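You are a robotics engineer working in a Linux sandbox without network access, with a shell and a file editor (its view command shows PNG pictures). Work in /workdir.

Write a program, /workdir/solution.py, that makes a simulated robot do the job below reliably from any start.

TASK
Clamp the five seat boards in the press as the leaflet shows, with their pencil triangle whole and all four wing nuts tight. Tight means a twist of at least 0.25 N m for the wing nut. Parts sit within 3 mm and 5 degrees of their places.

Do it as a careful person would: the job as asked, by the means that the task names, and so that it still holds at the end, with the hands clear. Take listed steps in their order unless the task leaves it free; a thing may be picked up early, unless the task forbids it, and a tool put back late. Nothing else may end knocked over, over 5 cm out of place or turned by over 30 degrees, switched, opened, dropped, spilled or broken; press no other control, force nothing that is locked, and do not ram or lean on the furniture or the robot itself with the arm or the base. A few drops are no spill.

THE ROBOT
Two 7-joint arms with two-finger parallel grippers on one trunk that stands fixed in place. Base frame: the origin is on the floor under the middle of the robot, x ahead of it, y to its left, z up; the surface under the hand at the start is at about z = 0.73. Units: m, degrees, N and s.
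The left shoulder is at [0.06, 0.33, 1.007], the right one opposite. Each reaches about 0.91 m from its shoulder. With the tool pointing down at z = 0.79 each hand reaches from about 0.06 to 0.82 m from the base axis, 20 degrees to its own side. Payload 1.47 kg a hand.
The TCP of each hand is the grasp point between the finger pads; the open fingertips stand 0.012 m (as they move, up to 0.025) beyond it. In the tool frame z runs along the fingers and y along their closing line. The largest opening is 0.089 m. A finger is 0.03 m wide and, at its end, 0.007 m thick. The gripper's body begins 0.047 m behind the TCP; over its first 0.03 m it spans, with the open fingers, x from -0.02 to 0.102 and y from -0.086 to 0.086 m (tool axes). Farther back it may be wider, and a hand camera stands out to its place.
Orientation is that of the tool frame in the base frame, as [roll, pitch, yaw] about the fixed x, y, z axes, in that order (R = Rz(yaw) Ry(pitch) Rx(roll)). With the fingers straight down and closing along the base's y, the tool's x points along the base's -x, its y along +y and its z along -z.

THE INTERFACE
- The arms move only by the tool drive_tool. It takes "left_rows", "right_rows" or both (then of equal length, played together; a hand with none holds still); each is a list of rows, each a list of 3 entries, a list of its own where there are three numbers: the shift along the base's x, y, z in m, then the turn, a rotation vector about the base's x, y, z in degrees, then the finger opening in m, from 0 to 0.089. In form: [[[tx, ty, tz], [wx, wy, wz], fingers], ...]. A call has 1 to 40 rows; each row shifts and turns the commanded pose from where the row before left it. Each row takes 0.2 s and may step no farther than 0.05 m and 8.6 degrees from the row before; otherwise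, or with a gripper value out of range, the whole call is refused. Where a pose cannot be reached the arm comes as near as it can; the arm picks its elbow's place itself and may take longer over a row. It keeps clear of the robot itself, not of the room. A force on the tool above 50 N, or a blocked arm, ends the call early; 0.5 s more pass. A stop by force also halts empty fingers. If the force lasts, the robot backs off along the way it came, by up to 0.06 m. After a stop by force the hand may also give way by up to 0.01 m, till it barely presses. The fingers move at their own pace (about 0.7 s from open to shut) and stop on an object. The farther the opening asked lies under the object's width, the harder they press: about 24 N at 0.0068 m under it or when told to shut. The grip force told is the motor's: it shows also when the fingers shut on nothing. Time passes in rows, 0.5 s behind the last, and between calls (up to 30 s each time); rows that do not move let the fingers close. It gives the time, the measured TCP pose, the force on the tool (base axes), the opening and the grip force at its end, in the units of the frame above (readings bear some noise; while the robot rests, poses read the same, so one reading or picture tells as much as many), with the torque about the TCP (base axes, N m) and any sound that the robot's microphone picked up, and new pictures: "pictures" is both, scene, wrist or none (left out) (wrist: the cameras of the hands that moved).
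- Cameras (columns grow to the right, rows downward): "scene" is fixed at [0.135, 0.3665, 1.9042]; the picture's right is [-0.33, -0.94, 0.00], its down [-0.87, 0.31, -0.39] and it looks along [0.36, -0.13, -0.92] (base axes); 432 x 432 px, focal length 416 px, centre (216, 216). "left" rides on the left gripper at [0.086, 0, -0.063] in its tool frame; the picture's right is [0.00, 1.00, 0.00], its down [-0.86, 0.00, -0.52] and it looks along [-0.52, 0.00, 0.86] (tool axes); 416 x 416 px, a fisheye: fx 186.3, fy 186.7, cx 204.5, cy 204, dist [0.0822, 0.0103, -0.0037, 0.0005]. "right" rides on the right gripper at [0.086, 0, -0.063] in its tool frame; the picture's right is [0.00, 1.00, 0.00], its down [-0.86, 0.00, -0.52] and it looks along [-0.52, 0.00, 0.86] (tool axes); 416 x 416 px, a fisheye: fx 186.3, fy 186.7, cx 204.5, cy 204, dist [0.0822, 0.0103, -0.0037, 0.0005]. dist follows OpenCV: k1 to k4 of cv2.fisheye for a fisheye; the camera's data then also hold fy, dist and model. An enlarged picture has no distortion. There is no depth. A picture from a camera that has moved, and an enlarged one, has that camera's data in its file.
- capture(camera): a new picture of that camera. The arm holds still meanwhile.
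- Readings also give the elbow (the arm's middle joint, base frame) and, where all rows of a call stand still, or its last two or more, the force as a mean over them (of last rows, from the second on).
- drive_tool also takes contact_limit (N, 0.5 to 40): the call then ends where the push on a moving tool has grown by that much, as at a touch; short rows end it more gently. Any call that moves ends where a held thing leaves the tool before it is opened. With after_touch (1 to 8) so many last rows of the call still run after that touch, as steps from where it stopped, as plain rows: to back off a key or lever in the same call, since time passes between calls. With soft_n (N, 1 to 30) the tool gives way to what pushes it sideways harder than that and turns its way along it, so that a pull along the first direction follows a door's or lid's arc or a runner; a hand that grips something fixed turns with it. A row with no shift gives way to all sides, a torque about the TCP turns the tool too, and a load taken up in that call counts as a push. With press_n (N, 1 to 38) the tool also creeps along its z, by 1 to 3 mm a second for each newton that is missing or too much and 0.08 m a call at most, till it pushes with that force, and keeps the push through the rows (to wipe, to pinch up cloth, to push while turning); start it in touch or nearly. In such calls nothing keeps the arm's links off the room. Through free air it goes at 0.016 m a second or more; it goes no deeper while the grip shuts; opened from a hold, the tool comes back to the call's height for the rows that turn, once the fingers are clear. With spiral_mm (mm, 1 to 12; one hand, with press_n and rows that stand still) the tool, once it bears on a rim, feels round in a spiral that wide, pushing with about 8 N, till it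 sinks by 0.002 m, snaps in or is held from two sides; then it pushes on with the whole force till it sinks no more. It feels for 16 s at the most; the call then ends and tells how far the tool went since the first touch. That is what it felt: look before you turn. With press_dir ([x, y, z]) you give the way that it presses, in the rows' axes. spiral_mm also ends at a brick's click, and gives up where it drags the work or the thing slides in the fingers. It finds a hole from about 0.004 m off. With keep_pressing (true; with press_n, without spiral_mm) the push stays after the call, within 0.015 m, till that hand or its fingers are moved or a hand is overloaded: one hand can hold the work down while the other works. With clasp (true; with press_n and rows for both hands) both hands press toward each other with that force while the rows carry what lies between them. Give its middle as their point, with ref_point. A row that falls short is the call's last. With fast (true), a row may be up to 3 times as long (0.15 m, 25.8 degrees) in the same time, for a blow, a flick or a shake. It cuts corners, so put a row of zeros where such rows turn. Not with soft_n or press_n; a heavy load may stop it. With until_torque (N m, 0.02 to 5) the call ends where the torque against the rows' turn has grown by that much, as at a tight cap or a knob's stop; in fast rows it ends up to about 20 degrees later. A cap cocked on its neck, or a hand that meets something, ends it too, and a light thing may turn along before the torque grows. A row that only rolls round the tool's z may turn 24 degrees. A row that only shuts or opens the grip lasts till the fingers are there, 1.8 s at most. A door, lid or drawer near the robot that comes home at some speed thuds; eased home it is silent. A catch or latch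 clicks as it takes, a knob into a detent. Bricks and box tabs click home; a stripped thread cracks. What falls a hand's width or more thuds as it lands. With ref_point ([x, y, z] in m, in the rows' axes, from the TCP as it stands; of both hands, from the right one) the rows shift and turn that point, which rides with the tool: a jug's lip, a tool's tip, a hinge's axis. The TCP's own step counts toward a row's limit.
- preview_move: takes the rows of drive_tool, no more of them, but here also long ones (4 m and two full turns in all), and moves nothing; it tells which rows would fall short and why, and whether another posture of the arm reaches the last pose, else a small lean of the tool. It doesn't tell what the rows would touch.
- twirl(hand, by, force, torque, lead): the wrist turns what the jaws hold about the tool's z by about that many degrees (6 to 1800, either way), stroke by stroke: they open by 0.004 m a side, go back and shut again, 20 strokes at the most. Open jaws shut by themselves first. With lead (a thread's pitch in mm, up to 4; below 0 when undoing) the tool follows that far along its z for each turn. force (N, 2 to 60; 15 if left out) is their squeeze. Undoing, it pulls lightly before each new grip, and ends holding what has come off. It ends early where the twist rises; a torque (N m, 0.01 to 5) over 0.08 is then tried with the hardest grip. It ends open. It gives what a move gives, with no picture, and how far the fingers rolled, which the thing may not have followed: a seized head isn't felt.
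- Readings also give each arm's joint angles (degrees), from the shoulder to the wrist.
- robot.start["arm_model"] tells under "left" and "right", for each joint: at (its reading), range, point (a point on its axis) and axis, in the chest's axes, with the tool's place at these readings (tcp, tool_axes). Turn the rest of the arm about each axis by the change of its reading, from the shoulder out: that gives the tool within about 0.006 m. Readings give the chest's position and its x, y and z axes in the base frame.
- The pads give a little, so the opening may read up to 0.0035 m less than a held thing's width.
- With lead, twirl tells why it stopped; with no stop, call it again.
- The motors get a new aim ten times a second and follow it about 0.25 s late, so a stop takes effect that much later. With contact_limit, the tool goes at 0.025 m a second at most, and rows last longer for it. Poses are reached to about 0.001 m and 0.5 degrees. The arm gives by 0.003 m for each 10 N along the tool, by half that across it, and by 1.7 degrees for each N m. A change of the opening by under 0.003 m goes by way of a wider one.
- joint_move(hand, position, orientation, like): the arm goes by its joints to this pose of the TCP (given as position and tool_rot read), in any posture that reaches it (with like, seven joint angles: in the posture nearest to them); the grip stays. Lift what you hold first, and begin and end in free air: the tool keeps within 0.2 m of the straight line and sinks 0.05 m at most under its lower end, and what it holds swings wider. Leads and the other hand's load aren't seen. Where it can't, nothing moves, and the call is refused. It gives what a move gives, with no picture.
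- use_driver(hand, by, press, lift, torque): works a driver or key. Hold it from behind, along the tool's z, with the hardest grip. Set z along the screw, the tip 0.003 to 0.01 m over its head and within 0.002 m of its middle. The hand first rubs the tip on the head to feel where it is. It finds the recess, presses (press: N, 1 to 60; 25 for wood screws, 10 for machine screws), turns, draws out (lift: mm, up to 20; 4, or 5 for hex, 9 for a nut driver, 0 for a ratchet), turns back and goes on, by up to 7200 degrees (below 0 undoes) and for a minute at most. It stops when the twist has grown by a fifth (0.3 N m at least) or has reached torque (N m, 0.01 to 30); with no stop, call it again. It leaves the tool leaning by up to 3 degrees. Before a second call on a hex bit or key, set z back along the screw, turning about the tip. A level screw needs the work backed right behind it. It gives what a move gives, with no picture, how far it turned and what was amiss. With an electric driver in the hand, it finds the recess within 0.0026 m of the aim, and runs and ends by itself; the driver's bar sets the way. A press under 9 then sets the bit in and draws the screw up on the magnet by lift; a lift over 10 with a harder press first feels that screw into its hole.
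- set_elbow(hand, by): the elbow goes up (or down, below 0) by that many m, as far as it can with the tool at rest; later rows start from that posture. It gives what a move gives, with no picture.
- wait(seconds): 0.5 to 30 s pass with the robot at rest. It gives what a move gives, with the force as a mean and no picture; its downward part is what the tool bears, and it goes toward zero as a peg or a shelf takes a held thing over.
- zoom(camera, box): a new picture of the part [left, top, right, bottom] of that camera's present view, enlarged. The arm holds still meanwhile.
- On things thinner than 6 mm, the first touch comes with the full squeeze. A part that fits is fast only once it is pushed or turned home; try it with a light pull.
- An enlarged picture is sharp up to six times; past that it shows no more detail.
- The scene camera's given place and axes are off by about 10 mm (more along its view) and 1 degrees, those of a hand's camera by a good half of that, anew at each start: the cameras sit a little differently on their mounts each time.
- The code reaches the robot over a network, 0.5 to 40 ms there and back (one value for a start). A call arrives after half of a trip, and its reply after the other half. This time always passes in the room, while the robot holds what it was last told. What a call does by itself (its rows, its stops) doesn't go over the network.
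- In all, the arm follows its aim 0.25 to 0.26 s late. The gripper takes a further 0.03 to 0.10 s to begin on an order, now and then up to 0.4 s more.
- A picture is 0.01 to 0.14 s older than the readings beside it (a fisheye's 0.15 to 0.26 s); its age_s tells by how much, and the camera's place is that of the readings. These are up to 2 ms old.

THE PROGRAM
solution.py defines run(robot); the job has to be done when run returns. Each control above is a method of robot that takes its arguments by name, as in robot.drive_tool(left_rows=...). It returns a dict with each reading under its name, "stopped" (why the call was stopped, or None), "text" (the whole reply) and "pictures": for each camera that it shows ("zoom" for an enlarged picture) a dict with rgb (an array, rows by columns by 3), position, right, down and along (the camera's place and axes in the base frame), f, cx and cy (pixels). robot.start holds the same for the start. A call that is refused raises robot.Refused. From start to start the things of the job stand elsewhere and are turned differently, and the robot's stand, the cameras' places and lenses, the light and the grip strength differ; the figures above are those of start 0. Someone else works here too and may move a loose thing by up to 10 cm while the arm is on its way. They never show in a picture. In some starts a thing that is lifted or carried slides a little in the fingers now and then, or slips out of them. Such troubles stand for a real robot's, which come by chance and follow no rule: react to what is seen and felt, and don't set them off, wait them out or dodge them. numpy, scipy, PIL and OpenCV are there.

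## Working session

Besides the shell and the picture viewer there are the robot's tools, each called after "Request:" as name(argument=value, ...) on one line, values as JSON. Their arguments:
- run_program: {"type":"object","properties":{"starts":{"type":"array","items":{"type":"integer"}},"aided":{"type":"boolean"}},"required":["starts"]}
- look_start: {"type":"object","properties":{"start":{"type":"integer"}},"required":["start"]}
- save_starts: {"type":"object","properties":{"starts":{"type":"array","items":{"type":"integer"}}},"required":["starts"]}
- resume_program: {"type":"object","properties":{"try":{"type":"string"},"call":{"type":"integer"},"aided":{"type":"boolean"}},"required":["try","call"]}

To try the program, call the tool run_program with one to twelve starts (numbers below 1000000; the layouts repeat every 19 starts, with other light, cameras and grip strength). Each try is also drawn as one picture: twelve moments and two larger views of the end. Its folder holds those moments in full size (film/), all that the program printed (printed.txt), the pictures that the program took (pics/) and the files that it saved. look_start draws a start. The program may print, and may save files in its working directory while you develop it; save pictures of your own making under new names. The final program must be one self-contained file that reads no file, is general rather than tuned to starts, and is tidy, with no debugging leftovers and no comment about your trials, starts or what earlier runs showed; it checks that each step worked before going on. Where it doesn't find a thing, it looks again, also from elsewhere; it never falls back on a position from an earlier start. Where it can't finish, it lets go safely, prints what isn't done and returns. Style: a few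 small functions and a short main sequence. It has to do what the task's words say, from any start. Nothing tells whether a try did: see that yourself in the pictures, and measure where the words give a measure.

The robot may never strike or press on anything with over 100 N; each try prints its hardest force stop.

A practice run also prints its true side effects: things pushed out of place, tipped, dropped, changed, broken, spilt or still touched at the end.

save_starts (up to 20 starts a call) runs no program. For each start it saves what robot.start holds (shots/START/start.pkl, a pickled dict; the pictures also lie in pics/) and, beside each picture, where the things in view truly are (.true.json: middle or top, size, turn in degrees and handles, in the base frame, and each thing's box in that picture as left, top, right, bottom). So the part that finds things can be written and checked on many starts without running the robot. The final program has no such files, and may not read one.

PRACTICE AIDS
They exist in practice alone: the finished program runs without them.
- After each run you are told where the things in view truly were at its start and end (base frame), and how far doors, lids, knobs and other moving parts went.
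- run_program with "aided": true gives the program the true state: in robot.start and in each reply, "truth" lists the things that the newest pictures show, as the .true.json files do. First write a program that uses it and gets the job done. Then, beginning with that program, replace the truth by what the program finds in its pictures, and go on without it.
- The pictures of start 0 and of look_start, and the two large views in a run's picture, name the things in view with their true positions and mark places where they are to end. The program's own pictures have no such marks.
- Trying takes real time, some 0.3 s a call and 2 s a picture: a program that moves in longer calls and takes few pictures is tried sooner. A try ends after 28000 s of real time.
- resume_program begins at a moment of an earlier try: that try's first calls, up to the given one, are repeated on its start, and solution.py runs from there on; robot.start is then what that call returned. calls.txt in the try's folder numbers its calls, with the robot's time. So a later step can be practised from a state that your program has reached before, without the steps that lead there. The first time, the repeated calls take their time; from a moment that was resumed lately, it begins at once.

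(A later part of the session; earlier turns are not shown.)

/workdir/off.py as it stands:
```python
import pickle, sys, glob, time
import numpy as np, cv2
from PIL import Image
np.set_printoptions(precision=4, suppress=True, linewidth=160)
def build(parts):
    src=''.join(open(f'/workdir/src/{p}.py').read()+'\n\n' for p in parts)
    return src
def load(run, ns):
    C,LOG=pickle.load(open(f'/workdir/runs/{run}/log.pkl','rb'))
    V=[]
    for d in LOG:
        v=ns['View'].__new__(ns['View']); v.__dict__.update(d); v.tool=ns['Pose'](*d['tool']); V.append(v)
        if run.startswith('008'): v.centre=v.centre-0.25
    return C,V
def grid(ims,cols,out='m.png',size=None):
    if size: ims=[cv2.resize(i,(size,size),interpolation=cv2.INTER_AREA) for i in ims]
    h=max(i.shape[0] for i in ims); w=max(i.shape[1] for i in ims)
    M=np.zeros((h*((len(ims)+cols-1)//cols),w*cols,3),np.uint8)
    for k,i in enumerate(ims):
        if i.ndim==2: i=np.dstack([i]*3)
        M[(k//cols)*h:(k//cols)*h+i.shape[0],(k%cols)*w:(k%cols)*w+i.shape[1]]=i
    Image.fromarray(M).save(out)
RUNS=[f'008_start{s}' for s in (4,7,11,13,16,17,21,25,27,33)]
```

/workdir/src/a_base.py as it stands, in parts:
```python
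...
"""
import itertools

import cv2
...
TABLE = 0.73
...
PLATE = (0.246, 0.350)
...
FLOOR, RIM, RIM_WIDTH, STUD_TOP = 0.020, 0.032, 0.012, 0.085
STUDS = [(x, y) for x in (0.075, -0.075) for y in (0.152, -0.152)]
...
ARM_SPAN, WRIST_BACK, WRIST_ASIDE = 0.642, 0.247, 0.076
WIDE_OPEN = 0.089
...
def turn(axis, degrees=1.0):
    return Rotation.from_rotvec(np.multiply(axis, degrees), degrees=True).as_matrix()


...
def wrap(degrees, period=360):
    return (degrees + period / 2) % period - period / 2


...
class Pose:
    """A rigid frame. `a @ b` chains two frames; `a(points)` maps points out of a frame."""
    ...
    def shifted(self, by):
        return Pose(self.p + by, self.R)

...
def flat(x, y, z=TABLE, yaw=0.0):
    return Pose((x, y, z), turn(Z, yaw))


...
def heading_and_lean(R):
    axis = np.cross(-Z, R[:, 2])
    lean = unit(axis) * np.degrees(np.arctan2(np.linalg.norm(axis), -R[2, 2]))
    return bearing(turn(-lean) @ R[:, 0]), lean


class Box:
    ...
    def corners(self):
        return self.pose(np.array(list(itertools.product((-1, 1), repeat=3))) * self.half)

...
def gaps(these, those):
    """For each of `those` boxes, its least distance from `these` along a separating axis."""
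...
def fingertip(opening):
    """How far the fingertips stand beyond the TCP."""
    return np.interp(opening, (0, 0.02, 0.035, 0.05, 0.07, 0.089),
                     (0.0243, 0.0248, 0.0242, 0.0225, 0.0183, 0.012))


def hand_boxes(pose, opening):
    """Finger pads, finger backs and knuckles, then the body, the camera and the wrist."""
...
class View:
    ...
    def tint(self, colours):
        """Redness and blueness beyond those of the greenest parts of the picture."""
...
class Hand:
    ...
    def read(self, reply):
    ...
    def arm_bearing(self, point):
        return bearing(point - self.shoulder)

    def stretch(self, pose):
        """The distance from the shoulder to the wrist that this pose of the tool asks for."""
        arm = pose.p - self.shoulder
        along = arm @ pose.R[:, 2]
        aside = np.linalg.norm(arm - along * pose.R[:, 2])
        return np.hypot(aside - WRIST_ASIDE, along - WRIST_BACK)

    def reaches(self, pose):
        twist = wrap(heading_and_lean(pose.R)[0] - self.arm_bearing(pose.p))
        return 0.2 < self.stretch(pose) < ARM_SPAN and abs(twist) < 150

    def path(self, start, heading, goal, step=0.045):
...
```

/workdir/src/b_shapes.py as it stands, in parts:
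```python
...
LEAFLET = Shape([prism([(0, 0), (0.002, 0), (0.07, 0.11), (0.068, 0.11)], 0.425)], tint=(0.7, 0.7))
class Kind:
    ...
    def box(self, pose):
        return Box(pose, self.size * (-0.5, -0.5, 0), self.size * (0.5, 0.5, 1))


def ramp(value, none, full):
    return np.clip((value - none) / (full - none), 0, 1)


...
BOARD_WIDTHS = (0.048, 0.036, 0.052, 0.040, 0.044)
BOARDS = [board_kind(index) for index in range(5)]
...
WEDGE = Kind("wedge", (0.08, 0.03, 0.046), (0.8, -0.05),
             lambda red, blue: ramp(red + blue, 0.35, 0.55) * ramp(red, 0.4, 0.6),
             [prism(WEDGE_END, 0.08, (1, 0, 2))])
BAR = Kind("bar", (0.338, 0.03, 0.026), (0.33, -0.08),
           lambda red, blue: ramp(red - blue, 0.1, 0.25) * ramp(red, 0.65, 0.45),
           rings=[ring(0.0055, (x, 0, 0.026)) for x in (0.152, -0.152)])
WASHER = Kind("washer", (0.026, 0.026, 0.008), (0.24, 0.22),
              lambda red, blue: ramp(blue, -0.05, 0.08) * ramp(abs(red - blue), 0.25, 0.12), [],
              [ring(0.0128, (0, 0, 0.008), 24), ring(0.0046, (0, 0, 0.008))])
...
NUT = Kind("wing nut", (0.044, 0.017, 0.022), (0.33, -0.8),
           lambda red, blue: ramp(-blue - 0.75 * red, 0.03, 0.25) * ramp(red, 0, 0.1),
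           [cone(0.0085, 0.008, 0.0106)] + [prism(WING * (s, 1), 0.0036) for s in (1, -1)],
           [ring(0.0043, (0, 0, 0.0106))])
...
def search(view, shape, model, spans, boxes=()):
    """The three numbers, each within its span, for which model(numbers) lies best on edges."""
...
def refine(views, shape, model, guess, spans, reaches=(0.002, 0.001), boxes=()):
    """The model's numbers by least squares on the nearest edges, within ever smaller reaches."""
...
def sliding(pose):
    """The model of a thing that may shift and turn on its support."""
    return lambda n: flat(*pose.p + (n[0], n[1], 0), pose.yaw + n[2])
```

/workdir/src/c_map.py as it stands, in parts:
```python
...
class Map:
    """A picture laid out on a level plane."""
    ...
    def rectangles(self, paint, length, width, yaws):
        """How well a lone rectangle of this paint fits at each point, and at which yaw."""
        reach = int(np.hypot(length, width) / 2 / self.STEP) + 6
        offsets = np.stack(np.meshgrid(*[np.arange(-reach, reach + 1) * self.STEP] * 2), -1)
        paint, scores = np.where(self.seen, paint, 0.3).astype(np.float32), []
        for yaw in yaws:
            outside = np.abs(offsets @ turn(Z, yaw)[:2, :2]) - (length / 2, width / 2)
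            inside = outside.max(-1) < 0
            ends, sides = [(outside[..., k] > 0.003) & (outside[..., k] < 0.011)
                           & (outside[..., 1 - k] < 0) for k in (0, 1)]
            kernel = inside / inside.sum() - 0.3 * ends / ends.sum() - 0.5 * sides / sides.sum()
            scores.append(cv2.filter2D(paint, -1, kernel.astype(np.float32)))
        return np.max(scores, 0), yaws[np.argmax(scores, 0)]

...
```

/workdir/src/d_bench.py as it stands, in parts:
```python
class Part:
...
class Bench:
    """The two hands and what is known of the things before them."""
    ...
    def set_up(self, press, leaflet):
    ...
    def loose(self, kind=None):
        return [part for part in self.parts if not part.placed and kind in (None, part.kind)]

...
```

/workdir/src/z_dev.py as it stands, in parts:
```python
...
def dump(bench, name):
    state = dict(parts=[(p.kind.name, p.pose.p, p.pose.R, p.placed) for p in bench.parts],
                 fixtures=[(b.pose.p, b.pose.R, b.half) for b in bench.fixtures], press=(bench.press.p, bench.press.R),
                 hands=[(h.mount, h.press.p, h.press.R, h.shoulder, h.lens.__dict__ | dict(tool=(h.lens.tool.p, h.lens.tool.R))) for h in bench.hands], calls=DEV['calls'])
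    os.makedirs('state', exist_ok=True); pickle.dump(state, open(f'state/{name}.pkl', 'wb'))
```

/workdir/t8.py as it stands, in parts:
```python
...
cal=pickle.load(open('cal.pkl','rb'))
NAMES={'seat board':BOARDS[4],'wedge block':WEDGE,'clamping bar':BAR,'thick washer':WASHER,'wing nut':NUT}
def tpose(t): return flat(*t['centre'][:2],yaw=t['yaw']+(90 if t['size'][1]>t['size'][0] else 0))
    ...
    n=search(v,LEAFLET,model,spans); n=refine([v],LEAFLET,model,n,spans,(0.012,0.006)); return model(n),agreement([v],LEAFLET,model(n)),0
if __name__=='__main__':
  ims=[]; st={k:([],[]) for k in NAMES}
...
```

```bash
cd /workdir && cat runs/009_start0/log.txt && grep -v PART runs/009_start1/log.txt
```

```text
[26 35s] calibrate left 0.9 [645.4, 196.3, 730.0] yaw 0.1 tilt 0.0 [-1.5, -48.6, -101.3, 2.6, -9.3, -7.6]
[50 66s] calibrate right 0.87 [645.5, 196.5, 730.0] yaw -0.2 tilt 0.0 [2.0, -43.2, -88.4, 5.8, -3.5, -6.8]
[54 73s] examine board 4 0.82 [727.2, 534.4, 730.0] yaw -90.1 tilt 0.0
[55 73s] examine board 1 1.00 [654.8, 529.4, 730.0] yaw 96.4 tilt 0.0
[56 73s] examine board 2 1.00 [807.9, 586.3, 730.0] yaw 87.3 tilt 0.0
[57 73s] examine board 5 0.52 [484.4, 511.0, 730.0] yaw -34.9 tilt 0.0
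[58 73s] examine wing nut 0.00 [726.0, 430.0, 730.0] yaw 0.0 tilt 0.0
[59 73s] examine wing nut 0.00 [726.0, 636.0, 730.0] yaw 0.0 tilt 0.0
[60 73s] examine wing nut 0.00 [803.1, 484.2, 730.0] yaw -0.1 tilt 0.0
[61 73s] examine wing nut 0.00 [812.0, 690.0, 730.0] yaw -0.0 tilt 0.0
[62 73s] examine wing nut 0.00 [474.0, 644.0, 730.0] yaw 95.5 tilt 0.0
[63 73s] examine wing nut 0.00 [664.0, 428.0, 730.0] yaw 0.0 tilt 0.0
[64 73s] examine wing nut 0.00 [644.0, 632.0, 730.0] yaw 0.0 tilt 0.0
[65 73s] examine wing nut 0.00 [1078.0, 502.0, 730.0] yaw 109.1 tilt 0.0
[65 73s] survey left (0.76, 0.52) 0 3
[68 82s] examine board 5 0.89 [466.9, 522.4, 730.0] yaw 145.2 tilt 0.0
[69 82s] examine board 3 1.00 [405.4, 156.7, 730.0] yaw -78.8 tilt 0.0
[70 82s] examine wing nut 0.00 [121.6, 569.1, 730.0] yaw 98.5 tilt 0.0
[71 82s] examine wing nut 0.00 [550.0, 464.0, 730.0] yaw 54.5 tilt 0.0
[72 82s] examine wing nut 0.00 [382.0, 582.0, 730.0] yaw 54.5 tilt 0.0
[73 82s] examine wing nut 0.03 [717.5, 445.7, 730.0] yaw 154.9 tilt 0.0
[74 82s] examine wing nut 0.00 [228.0, 134.0, 730.0] yaw 109.1 tilt 0.0
[75 82s] examine wing nut 0.00 [644.0, 632.0, 730.0] yaw 0.0 tilt 0.0
[76 82s] examine wing nut 0.00 [646.0, 440.0, 730.0] yaw 95.5 tilt 0.0
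[77 82s] examine wing nut 0.10 [401.2, 256.0, 730.0] yaw -117.6 tilt 0.0
[77 82s] survey left (0.45, 0.42) 0 5
[82 92s] examine bar 0.95 [658.6, -33.2, 730.0] yaw -0.4 tilt 0.0
[83 92s] examine wing nut 0.70 [492.9, -127.6, 730.0] yaw 174.2 tilt 0.0
[84 92s] examine wing nut 0.80 [334.7, -17.5, 730.0] yaw 95.4 tilt 0.0
[85 92s] examine wing nut 0.77 [609.6, -251.9, 730.0] yaw 117.2 tilt 0.0
[86 92s] examine wing nut 0.75 [398.7, -235.9, 730.0] yaw 52.5 tilt 0.0
[87 92s] examine washer 1.00 [584.0, -332.1, 730.0] yaw -14.5 tilt 0.0
[88 92s] examine washer 1.00 [421.4, -174.3, 730.0] yaw 14.2 tilt 0.0
[89 92s] examine washer 1.00 [455.5, -13.2, 730.0] yaw -13.9 tilt 0.0
[89 92s] survey right (0.45, -0.28) 0 13
[92 100s] sighted True wing nut 0.84 [611.4, -251.3, 730.0] yaw 117.3 tilt 0.0
[93 100s] examine bar 1.00 [740.3, -94.7, 730.0] yaw 2.9 tilt 0.0
[94 100s] examine wedge 1.00 [909.1, -218.2, 730.0] yaw 113.0 tilt 0.0
[95 100s] examine washer 1.00 [760.7, -163.2, 730.0] yaw -14.4 tilt 0.0
[95 100s] survey right (0.78, -0.28) 0 16
[95 100s] PART board 4 [727.2, 534.4, 730.0] yaw -90.1 tilt 0.0
[95 100s] PART board 1 [654.8, 529.4, 730.0] yaw 96.4 tilt 0.0
[95 100s] PART board 2 [807.9, 586.3, 730.0] yaw 87.3 tilt 0.0
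[95 100s] PART board 5 [466.9, 522.4, 730.0] yaw -34.8 tilt 0.0
[95 100s] PART board 3 [405.4, 156.7, 730.0] yaw -78.8 tilt 0.0
[95 100s] PART bar [658.6, -33.2, 730.0] yaw -0.4 tilt 0.0
[95 100s] PART wing nut [492.9, -127.6, 730.0] yaw 174.2 tilt 0.0
[95 100s] PART wing nut [334.7, -17.5, 730.0] yaw 95.4 tilt 0.0
[95 100s] PART wing nut [611.4, -251.3, 730.0] yaw 117.3 tilt 0.0
[95 100s] PART wing nut [398.7, -235.9, 730.0] yaw 52.5 tilt 0.0
[95 100s] PART washer [584.0, -332.1, 730.0] yaw -14.5 tilt 0.0
[95 100s] PART washer [421.4, -174.3, 730.0] yaw 14.2 tilt 0.0
[95 100s] PART washer [455.5, -13.2, 730.0] yaw -13.9 tilt 0.0
[95 100s] PART bar [740.3, -94.7, 730.0] yaw 2.9 tilt 0.0
[95 100s] PART wedge [909.1, -218.2, 730.0] yaw 113.0 tilt 0.0
[95 100s] PART washer [760.7, -163.2, 730.0] yaw -14.4 tilt 0.0
[24 34s] calibrate left 0.91 [644.9, 146.5, 730.0] yaw 0.1 tilt 0.0 [-0.2, -41.6, -102.0, 1.9, 14.5, 2.8]
[48 64s] calibrate right 0.9 [644.6, 146.7, 730.0] yaw -0.0 tilt 0.0 [1.4, -40.6, -98.6, 6.3, 6.6, -0.9]
[52 72s] examine board 4 0.99 [733.3, 471.6, 730.0] yaw -89.9 tilt 0.0
[53 72s] examine board 5 1.00 [567.4, 512.4, 730.0] yaw 82.9 tilt 0.0
[54 72s] examine board 1 1.00 [669.7, 452.3, 730.0] yaw 89.1 tilt 0.0
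[55 72s] examine board 2 1.00 [801.4, 498.0, 730.0] yaw -82.4 tilt 0.0
[56 72s] examine wing nut 0.00 [732.0, 368.0, 730.0] yaw -0.0 tilt 0.0
[57 72s] examine wing nut 0.00 [732.0, 572.0, 730.0] yaw 0.0 tilt 0.0
[58 72s] examine wing nut 0.00 [563.3, 407.2, 730.0] yaw -159.2 tilt 0.0
[59 72s] examine wing nut 0.00 [580.0, 614.0, 730.0] yaw 177.3 tilt 0.0
[60 72s] examine wing nut 0.00 [666.0, 348.0, 730.0] yaw 177.3 tilt 0.0
[61 72s] examine wing nut 0.00 [670.0, 554.0, 730.0] yaw 177.3 tilt 0.0
[62 72s] examine wing nut 0.00 [496.0, 654.0, 730.0] yaw 95.5 tilt 0.0
[63 72s] examine wing nut 0.00 [816.0, 396.0, 730.0] yaw -0.0 tilt 0.0
[63 72s] survey left (0.76, 0.52) 0 4
[66 80s] sighted True board 5 1.00 [566.2, 512.4, 730.0] yaw 82.9 tilt 0.0
[67 80s] examine board 3 1.00 [385.3, 446.1, 730.0] yaw 55.5 tilt 0.0
[68 80s] examine wing nut 0.00 [578.0, 616.0, 730.0] yaw 177.3 tilt 0.0
[69 80s] examine wing nut 0.00 [554.0, 412.0, 730.0] yaw 177.3 tilt 0.0
[70 80s] examine wing nut 0.00 [676.8, 355.8, 730.0] yaw -102.9 tilt 0.0
[71 80s] examine wing nut 0.00 [166.0, 576.0, 730.0] yaw 95.5 tilt 0.0
[72 80s] examine wing nut 0.00 [260.0, 154.0, 730.0] yaw 109.1 tilt 0.0
[73 80s] examine wing nut 0.00 [328.0, 360.0, 730.0] yaw 150.0 tilt 0.0
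[74 80s] examine wing nut 0.00 [440.0, 532.0, 730.0] yaw 150.0 tilt 0.0
[75 80s] examine wing nut 0.01 [658.6, 540.7, 730.0] yaw -162.6 tilt 0.0
[75 80s] survey left (0.45, 0.42) 0 5
[80 90s] examine bar 0.93 [622.8, -81.2, 730.0] yaw 4.4 tilt 0.0
[82 90s] examine bar 1.00 [664.2, -153.9, 730.0] yaw 1.5 tilt 0.0
[83 90s] examine wing nut 0.73 [621.5, -380.1, 730.0] yaw -176.2 tilt 0.0
[84 90s] examine wing nut 0.89 [320.9, -107.7, 730.0] yaw 146.0 tilt 0.0
[85 90s] examine wing nut 0.86 [621.9, -222.4, 730.0] yaw 45.0 tilt 0.0
[86 90s] examine wing nut 0.00 [180.0, -86.0, 730.0] yaw 95.5 tilt 0.0
[87 90s] examine wing nut 0.00 [230.7, -515.9, 730.0] yaw -143.3 tilt 0.0
[88 90s] examine wing nut 0.00 [458.0, -91.1, 730.0] yaw 91.7 tilt 0.0
[89 90s] examine wing nut 0.00 [498.2, -154.2, 730.0] yaw 90.2 tilt 0.0
[90 90s] examine wing nut 0.00 [544.0, -22.0, 730.0] yaw 177.3 tilt 0.0
[91 90s] examine washer 1.00 [550.0, -331.9, 730.0] yaw -14.5 tilt 0.0
[92 90s] examine washer 1.00 [531.5, -254.7, 730.0] yaw -0.0 tilt 0.0
[92 90s] survey right (0.45, -0.28) 0 12
[95 98s] sighted True bar 1.00 [664.5, -154.4, 730.0] yaw 1.6 tilt 0.0
[96 98s] sighted True wing nut 0.86 [622.0, -380.3, 730.0] yaw -176.1 tilt 0.0
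[97 98s] sighted True wing nut 0.78 [622.4, -222.8, 730.0] yaw 45.4 tilt 0.0
[98 98s] examine wedge 0.98 [733.0, -251.6, 730.0] yaw 107.8 tilt 0.0
[99 98s] examine wing nut 0.92 [841.1, -308.1, 730.0] yaw 154.8 tilt 0.0
[100 98s] examine washer 1.00 [879.9, -116.4, 730.0] yaw -0.0 tilt 0.0
[100 98s] survey right (0.78, -0.28) 0 15
[103 104s] sighted True wing nut 0.86 [320.5, -107.0, 730.0] yaw 145.8 tilt 0.0
[104 104s] examine washer 1.00 [356.8, 66.6, 730.0] yaw -14.5 tilt 0.0
[104 104s] survey right (0.4, 0.03) 0 16
```

```bash
cd /workdir && sed -i 's/np.where(self.seen, paint, 0.3).astype(np.float32)/(paint * self.seen).astype(np.float32)/' src/c_map.py && cat > worlds.py <<'EOF'
from off import *
import json
exec(build(['a_base','b_shapes','c_map','d_bench']))
class Fake:
    def __init__(s,n): s.start=pickle.load(open(f'shots/{n}/start.pkl','rb'))
W={}
for n in range(19):
    b=Bench(Fake(n)); best=None
    for h in b.hands:
        v=h.lens; spot=np.array([0.64,0.1,TABLE]); layout=Map(v,spot,0.4,FLOOR)
        paint=ramp(layout.tint[...,0],0.15,0.35)*(layout.tint[...,1]>-0.2)
        sc,yw=layout.rectangles(paint,*PLATE,np.array([0.])); k=np.unravel_index(sc.argmax(),sc.shape)
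        if best is None or sc[k]>best[0]: best=(sc[k],layout.points[k],v)
    sc,p,v=best; raw=flat(*p[:2])
    P=(0.645+0.05*round((p[0]-0.645)/0.05),0.047+0.05*round((p[1]-0.047)/0.05))
    model=sliding(raw@Pose((0.17,0,0))); spans=np.array([0.04,0.08,7])
    lf=model(refine([v],LEAFLET,model,search(v,LEAFLET,model,spans),spans,(0.012,0.006)))
    T={}
    for f in glob.glob(f'shots/{n}/pics/*.true.json'):
        d=json.load(open(f)); d=d['things'] if isinstance(d,dict) else d
        for t in d: T[(t['name'],tuple(t['centre']))]=t
    print(n,round(sc,2),p[:2].round(3),np.round(P,3),(lf.p-raw.p)[:2].round(3),round(lf.yaw,1),len(T))
    W[n]=dict(press=P,leaflet=(*(lf.p-raw.p)[:2]+P,lf.yaw),things=list(T.values()))
pickle.dump(W,open('worlds.pkl','wb'))
EOF
python worlds.py
```

```text
0 0.83 [0.644 0.202] [0.645 0.197] [ 0.145 -0.081] 0.3 16
1 0.8 [0.634 0.14 ] [0.645 0.147] [0.17 0.  ] 0.0 16
2 0.7 [0.636 0.046] [0.645 0.047] [0.17 0.  ] 0.0 16
3 0.79 [0.642 0.098] [0.645 0.097] [0.17 0.  ] 0.0 16
4 0.7 [0.63  0.054] [0.645 0.047] [0.17 0.  ] 0.0 16
5 0.82 [0.638 0.152] [0.645 0.147] [0.17 0.  ] 0.0 16
6 0.82 [0.64  0.194] [0.645 0.197] [0.17 0.  ] 0.0 16
7 0.62 [0.626 0.144] [0.645 0.147] [ 0.141 -0.019] 0.2 16
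8 0.77 [0.674 0.152] [0.695 0.147] [0.17 0.  ] 0.0 16
9 0.78 [0.642 0.008] [ 0.645 -0.003] [ 0.17  -0.012] 3.8 16
10 0.79 [0.634 0.104] [0.645 0.097] [ 0.17 -0.  ] 0.0 16
11 0.71 [0.628 0.04 ] [0.645 0.047] [0.17 0.  ] -0.0 16
12 0.76 [0.632 0.144] [0.645 0.147] [0.17 0.  ] 0.0 16
13 0.78 [0.638 0.144] [0.645 0.147] [0.135 0.002] 0.3 16
14 0.76 [0.634 0.152] [0.645 0.147] [0.162 0.   ] -1.4 16
15 0.78 [0.632 0.15 ] [0.645 0.147] [0.09  0.011] 2.8 16
16 0.71 [0.644 0.042] [0.645 0.047] [0.17 0.  ] 0.0 16
17 0.73 [0.644 0.048] [0.645 0.047] [ 0.167 -0.009] 3.7 16
18 0.74 [0.642 0.05 ] [0.645 0.047] [0.17 0.  ] 0.0 16
```

```bash
cd /workdir && cat > src/e_plan.py <<'EOF'
# ---------------------------------------------------------------- choosing grips

Grip = collections.namedtuple("Grip", "cost pose width opening skew")
Plan = collections.namedtuple("Plan", "cost hand part grip goal")


def tip_pose(corner, pitch, opening):
    """The tool, leant about its closing line, with the fingertips' lowest corner at this point."""
    R = turn(Y, -pitch) @ turn(X, 180)
    return Pose(corner + np.copysign(0.016, pitch) * R[:, 0] - fingertip(opening) * R[:, 2], R)


def pad_corner(kind, pitch, depth):
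    """Where the pads' lowest corner goes on a part, so that they hold it about its middle."""
    slope, side = np.radians(abs(pitch)), np.copysign(1, pitch)
    if kind is NUT:
        back = 0.016 + 0.01 * slope
        return np.array([-side * back * np.cos(slope), 0,
                         0.0128 + 0.0085 * np.tan(slope) - back * np.sin(slope)])
    return np.array([-side * 0.016 * np.cos(slope) / (1 + abs(pitch) / 10), 0, kind.size[2] - depth])


@functools.cache
def grips(kind):
    """The ways to hold a part, as poses of the tool in the part's frame, cheapest first."""
    length, width = kind.size[:2]
    sides = {0: width, 180: width}
    shifts, skews, depths = [0], [0], [0.0095, 0.016]
    if kind is WASHER:
        sides, depths = dict.fromkeys(range(0, 360, 15), width), [0.0065]
    elif kind is NUT:
        sides, skews, depths = {0: 0.004, 180: 0.004}, [0, 15, -15, 30, -30, 45, -45], [0]
    elif kind is WEDGE:
        sides |= {90: length, 270: length}
        shifts, skews, depths = [0, 0.02, -0.02], [0, 12, -12, 24, -24], [0.016]
    else:
        shifts = np.linspace(-1, 1, 11) * (length / 2 - 0.03)
    found = []
    for (side, width), pitch, shift, skew, depth, slack in itertools.product(
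            sides.items(), (0, 8, -8, 16, -16, 24, 32, 40, 47, 53), shifts, skews, depths, (0.018, 0.009)):
        spread = kind.size[1] if kind is NUT else width
        opening = spread + slack + 0.04 * abs(np.sin(np.radians(skew)))
        if opening <= WIDE_OPEN + 1e-6 and not (side % 180 and shift):
            cost = abs(pitch) / (30 if length > 0.05 else 15) + abs(shift) / 0.08 + abs(skew) / 8
            cost += 0.3 * (slack < 0.01) + 0.2 * (depth > 0.01) + 2 * (width > 0.06)
            cost += length / 2 - shift > 0.118 + 0.002 * pitch
            pose = tip_pose(pad_corner(kind, pitch, depth) + shift * X, pitch, width)
            found.append(Grip(cost, Pose(R=turn(Z, side)) @ pose, width, min(opening, WIDE_OPEN), skew))
    return sorted(found, key=lambda grip: grip.cost)


def tool_at(pose, grip):
    """Where the tool goes to take hold of a part; a skew grip turns the part as it shuts."""
    return (pose @ Pose(R=turn(Z, grip.skew)) if grip.skew else pose) @ grip.pose


def blocked(pose, openings, boxes, margin=0.0025):
    """Which of the boxes the hand would come too near to; the table counts as the last one."""
    hand = [box for opening in openings for box in hand_boxes(pose, opening)]
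    body = min(box.corners()[:, 2].min() for box in hand[6:10])
    return np.append(gaps(hand, boxes) < margin, body < TABLE + 0.006)


def twist_cost(hand, pose):
    return abs(wrap(pose.yaw - hand.arm_bearing(pose.p))) / 200


def picks(bench, hand, part, choice, boxes=None):
    """The grips of the choice with which this hand can take the part from where it lies."""
    boxes = bench.boxes(part) if boxes is None else boxes
    for grip in choice:
        pose = tool_at(part.pose, grip)
        if hand.reaches(pose) and not blocked(pose, [grip.opening], boxes).any():
            yield grip


def puts(bench, hand, kind, grip, goals, boxes):
    """Of the goals, the one to which the hand most easily brings a part in this grip, or None."""
    ways = []
    for goal in goals:
        on_stud = kind is NUT and goal.p[2] > TABLE + 0.01
        poses = [goal @ spin @ grip.pose for spin in (NUT_STROKE if on_stud else [Pose()])]
        if all(hand.reaches(pose) for pose in poses + [poses[0].shifted(0.03 * Z)]):
            ways.append((twist_cost(hand, poses[len(poses) // 2]), goal, poses))
    for cost, goal, poses in sorted(ways, key=lambda way: way[0]):
        if not any(blocked(pose, [release_opening(kind, grip)], boxes).any() for pose in poses):
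            return cost, goal
    return None


NUT_STROKE = [Pose(R=turn(Z, -angle)) for angle in (0, 30, 60, 90, 120)]


def release_opening(kind, grip):
    return min(grip.width + (0.02 if kind is NUT else 0.006), WIDE_OPEN)


def final_grips(bench, kind, goals):
    """For each hand, the square grips that can bring a part to one of these goals and that are
    not much worse than the best."""
    plans, boxes = [], bench.boxes(*bench.loose(kind))
    for grip in grips(kind):
        if plans and grip.cost > plans[0].cost + 0.7:
            break
        if not grip.skew and grip.width < 0.06:
            for hand in bench.hands:
                way = puts(bench, hand, kind, grip, goals, boxes)
                if way:
                    plans.append(Plan(grip.cost + way[0], hand, None, grip, way[1]))
    return plans


def direct_plan(bench, parts, finals):
    """The cheapest way to take one of the parts straight to its goal, or None."""
    plans = [final._replace(part=part, cost=final.cost + twist_cost(final.hand, part.pose @ final.grip.pose)
                            + 3 * max(final.hand.stretch(part.pose @ final.grip.pose) - 0.6, 0))
             for part in parts for final in finals]
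    return next((plan for plan in sorted(plans, key=lambda plan: plan.cost)
                 if any(picks(bench, plan.hand, plan.part, [plan.grip]))), None)


def free_places(bench, part, keep_off=()):
    """Poses on the table where the part would lie well clear of everything, nearest first."""
    boxes = bench.boxes(part) + list(keep_off)
    spots = [np.array([x, y, TABLE]) for x in np.arange(0.3, 0.7, 0.04) for y in np.arange(-0.4, 0.63, 0.04)]
    handy = (part.pose.p + 2 * np.array([0.43, bench.press.p[1], TABLE])) / 3
    for spot in sorted(spots, key=lambda spot: np.linalg.norm(spot - handy)):
        poses = [flat(*spot, yaw) for yaw in range(0, 360, 30)]
        poses = [pose for pose in poses if (part.kind.box(pose).corners()[:, 0].min() > 0.26
                                            and gaps([part.kind.box(pose)], boxes).min() > 0.028)]
        if poses:
            yield poses


def relay_plan(bench, part, finals=None, keep_off=()):
    """A way to set the part down elsewhere, such that one of the final grips can take it on."""
    firsts = sorted(((hand, grip) for hand in bench.hands
                     for grip in itertools.islice(picks(bench, hand, part, grips(part.kind)), 8)),
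                    key=lambda first: first[1].cost + twist_cost(first[0], tool_at(part.pose, first[1])))
    boxes, stand_in = bench.boxes(part), Part(part.kind, part.pose)
    for poses in free_places(bench, part, keep_off) if firsts else ():
        plans = []
        for pose in poses:
            stand_in.pose = pose
            onward = [final.cost + twist_cost(final.hand, pose @ final.grip.pose) for final in finals or ()
                      if final.hand.stretch(pose @ final.grip.pose) < ARM_SPAN - 0.02
                      and any(picks(bench, final.hand, stand_in, [final.grip], boxes))]
            for hand, grip in firsts if onward or not finals else ():
                way = puts(bench, hand, part.kind, grip, [pose], boxes)
                if way:
                    plans.append(Plan(grip.cost + way[0] + min(onward, default=0), hand, part, grip, pose))
                    break
        if plans:
            return min(plans, key=lambda plan: plan.cost)
    return None
EOF
python - <<'EOF'
s=open('/workdir/src/a_base.py').read()
s=s.replace("import itertools\n","import collections\nimport functools\nimport itertools\n")
s=s.replace('''        twist = wrap(heading_and_lean(pose.R)[0] - self.arm_bearing(pose.p))
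        return 0.2 < self.stretch(pose) < ARM_SPAN and abs(twist) < 150
''','''        twist = wrap(pose.yaw - self.arm_bearing(pose.p))
        return abs(twist) < 150 and 0.2 < self.stretch(pose) < ARM_SPAN
''')
open('/workdir/src/a_base.py','w').write(s)
EOF
cat > t_plan.py <<'EOF'
from off import *
exec(build(['a_base','b_shapes','c_map','d_bench','e_plan']))
class Fake:
    def __init__(s,n): s.start=pickle.load(open(f'shots/{n}/start.pkl','rb'))
W=pickle.load(open('worlds.pkl','rb'))
LF={4:(0.1856,-0.0027,0),7:(0.1856,0,0),11:(0.163,0.0225,-3.2),13:(0.1626,0.01,-1.1),16:(0.168,0.023,-4.5),17:(0.188,0,0),2:(0.18,0.005,0.9),6:(0.1665,-0.012,0.2),8:(0.185,0,0),14:(0.18,0.0195,2.4)}
def world(n):
    b=Bench(Fake(n)); w=W[n]; lf=LF.get(n,(0.175,0,0))
    b.set_up(flat(*w['press']),flat(w['press'][0]+lf[0],w['press'][1]+lf[1],yaw=lf[2]))
    for t in w['things']:
        S=t['size']; k={'wedge block':WEDGE,'clamping bar':BAR,'thick washer':WASHER,'wing nut':NUT}.get(t['name']) or BOARDS[BOARD_WIDTHS.index(S[0])]
        b.parts.append(Part(k,flat(*t['centre'][:2],yaw=t['yaw']+(90 if S[1]>S[0] else 0))))
    return b
def places(b):
    P=b.press
    for i,k in enumerate(BOARDS):
        y=0.125-sum(BOARD_WIDTHS[:i])-BOARD_WIDTHS[i]/2
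        yield k,[P@flat(0,y-(0.0145 if i==4 else 0.018),FLOOR)],P@flat(0,y,FLOOR)
    yield WEDGE,[P@flat(0,-0.11,FLOOR,a) for a in(0,180)],None
    for x in(0.075,-0.075): yield BAR,[P@flat(x,0,0.04,a) for a in(90,-90)],None
    for k,z in((WASHER,0.066),(NUT,0.083)):
        for x,y in STUDS: yield k,[P@flat(x,y,z,a) for a in range(0,360,15)],None
def desc(p):
    g=p.grip; return f"{p.hand.name[0]}{np.degrees(np.arcsin(g.pose.R[2,0])):.0f}"+(f"s{g.pose.p[0]*1000:.0f}" if p.part.kind.size[0]>0.1 else '')+(f"k{g.skew}" if g.skew else '')+('w' if g.width>0.06 else '')
if __name__=='__main__':
  for n in map(int,sys.argv[1:]):
    b=world(n); out=[]; t0=time.time()
    for k,goals,end in places(b):
        F=final_grips(b,k,goals); s=k.name[:2]+k.name[-1]+':'
        if not F: out.append(s+'NOFINAL'); continue
        p=direct_plan(b,b.loose(k),F)
        if not p:
            for part in sorted(b.loose(k),key=lambda q:min(np.linalg.norm(q.pose.p-h.shoulder) for h in b.hands)):
                r=relay_plan(b,part,F)
                if r: break
            if r: s+=desc(r)+'>'; part.pose=r.goal; p=direct_plan(b,b.loose(k),F)
        if p: s+=desc(p); part=p.part; part.pose=end or p.goal
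        else: s+=f"**{part.pose.p[:2].round(2)}r{min(np.linalg.norm((part.pose.p-h.shoulder)[:2]) for h in b.hands):.3f}y{part.pose.yaw:.0f}"; part.pose=end or goals[0]
        part.placed=True; out.append(s)
    print(n,f'{time.time()-t0:.0f}s',' '.join(out),flush=True)
EOF
(python t_plan.py 0 1 2 3 4 5 6 7 8 9 > p1.txt &  python t_plan.py 10 11 12 13 14 15 16 17 18 > p2.txt; wait); cat p1.txt p2.txt
```

```text
0 18s bo1:l0s0 bo2:NOFINAL bo3:l0s0 bo4:NOFINAL bo5:l0s0 wee:r47w>l0 bar:l16s31 bar:r16s31 war:NOFINAL war:NOFINAL war:NOFINAL war:NOFINAL wit:l0 wit:l8 wit:l0 wit:r0
1 18s bo1:l0s0 bo2:NOFINAL bo3:l0s0 bo4:NOFINAL bo5:l0s0 wee:r0 bar:l16s31 bar:r16s31 war:NOFINAL war:NOFINAL war:NOFINAL war:NOFINAL wit:l0 wit:r16 wit:r0>l0 wit:r16>r0
2 19s bo1:l0s0 bo2:NOFINAL bo3:r0s0 bo4:NOFINAL bo5:l0s0 wee:r0 bar:r32s-3 bar:r0s56 war:NOFINAL war:NOFINAL war:NOFINAL war:NOFINAL wit:l0 wit:r0 wit:r0>l0 wit:r8
3 18s bo1:l0s0 bo2:NOFINAL bo3:l0s0 bo4:NOFINAL bo5:l0s0 wee:r0 bar:l0s56 bar:r0s56 war:NOFINAL war:NOFINAL war:NOFINAL war:NOFINAL wit:l0 wit:r8 wit:r0>l0 wit:r0
4 19s bo1:l0s0 bo2:NOFINAL bo3:l0s0 bo4:NOFINAL bo5:l0s0 wee:r0 bar:r32s-3 bar:r0s56 war:NOFINAL war:NOFINAL war:NOFINAL war:NOFINAL wit:l0 wit:r0 wit:r0>l0 wit:r32>l0
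5 17s bo1:l0s0 bo2:NOFINAL bo3:l0s0 bo4:NOFINAL bo5:l0s0 wee:r40w>l0 bar:l32s-3 bar:r16s31 war:NOFINAL war:NOFINAL war:NOFINAL war:NOFINAL wit:l0 wit:r16 wit:r0>l0 wit:r0
6 18s bo1:l0s0 bo2:NOFINAL bo3:l0s0 bo4:NOFINAL bo5:l0s0 wee:r16k12>l0 bar:l16s31 bar:r16s31 war:NOFINAL war:NOFINAL war:NOFINAL war:NOFINAL wit:l0 wit:l16 wit:r0>l0 wit:r0
7 18s bo1:l0s0 bo2:NOFINAL bo3:l0s0 bo4:NOFINAL bo5:l0s0 wee:r40>r0 bar:l16s31 bar:r16s31 war:NOFINAL war:NOFINAL war:NOFINAL war:NOFINAL wit:l0 wit:r16 wit:r0>l0 wit:r0
8 16s bo1:l0s0 bo2:NOFINAL bo3:l0s0 bo4:NOFINAL bo5:l0s0 wee:r8 bar:l32s-3 bar:r16s31 war:NOFINAL war:NOFINAL war:NOFINAL war:NOFINAL wit:l8 wit:NOFINAL wit:r0>l0 wit:r0
9 20s bo1:l0s0 bo2:NOFINAL bo3:l0s0 bo4:NOFINAL bo5:l8s4 wee:r53>r0 bar:r32s-3 bar:r16s31 war:NOFINAL war:NOFINAL war:NOFINAL war:NOFINAL wit:r0>l0 wit:r0 wit:r0 wit:r8
10 19s bo1:l0s0 bo2:NOFINAL bo3:l0s0 bo4:NOFINAL bo5:l0s0 wee:r0 bar:l32s-3 bar:r0s56 war:NOFINAL war:NOFINAL war:NOFINAL war:NOFINAL wit:l0 wit:r8 wit:r0>l0 wit:r8
11 20s bo1:l0s0 bo2:NOFINAL bo3:r0s0 bo4:NOFINAL bo5:l0s0 wee:r0 bar:r32s-3 bar:r16s31 war:NOFINAL war:NOFINAL war:NOFINAL war:NOFINAL wit:l0 wit:r0 wit:r0>l0 wit:r40k15>r0
12 18s bo1:l0s0 bo2:NOFINAL bo3:l0s0 bo4:NOFINAL bo5:l0s0 wee:r0 bar:l0s56 bar:r16s31 war:NOFINAL war:NOFINAL war:NOFINAL war:NOFINAL wit:l0 wit:r16 wit:l0 wit:r0
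13 18s bo1:l0s0 bo2:NOFINAL bo3:l0s0 bo4:NOFINAL bo5:l0s0 wee:r0 bar:l16s31 bar:r16s31 war:NOFINAL war:NOFINAL war:NOFINAL war:NOFINAL wit:l0 wit:r16 wit:r0>l0 wit:r40k-45>r0
14 18s bo1:l0s0 bo2:NOFINAL bo3:l0s0 bo4:NOFINAL bo5:l0s0 wee:r0 bar:l0s-56 bar:r16s31 war:NOFINAL war:NOFINAL war:NOFINAL war:NOFINAL wit:l8 wit:r16 wit:r0>l0 wit:r16>r0
15 17s bo1:l0s0 bo2:NOFINAL bo3:l0s0 bo4:NOFINAL bo5:l0s0 wee:**[ 0.9  -0.13]r0.865y137 bar:l16s31 bar:r16s31 war:NOFINAL war:NOFINAL war:NOFINAL war:NOFINAL wit:l0 wit:r16 wit:l0 wit:r0
16 20s bo1:l0s0 bo2:NOFINAL bo3:l0s0 bo4:NOFINAL bo5:l0s0 wee:r53k-12>l0 bar:r32s-3 bar:r0s56 war:NOFINAL war:NOFINAL war:NOFINAL war:NOFINAL wit:l0 wit:r0 wit:r0>l0 wit:r0
17 20s bo1:l0s0 bo2:NOFINAL bo3:r0s0 bo4:NOFINAL bo5:l0s0 wee:r0 bar:r32s-3 bar:r16s31 war:NOFINAL war:NOFINAL war:NOFINAL war:NOFINAL wit:l0 wit:r0 wit:l0 wit:r0
18 20s bo1:l0s0 bo2:NOFINAL bo3:l0s-0>r0s0 bo4:NOFINAL bo5:l0s0 wee:r8 bar:r32s-3 bar:r0s-56 war:NOFINAL war:NOFINAL war:NOFINAL war:NOFINAL wit:l0 wit:r0 wit:r0>l0 wit:r47>r0
```

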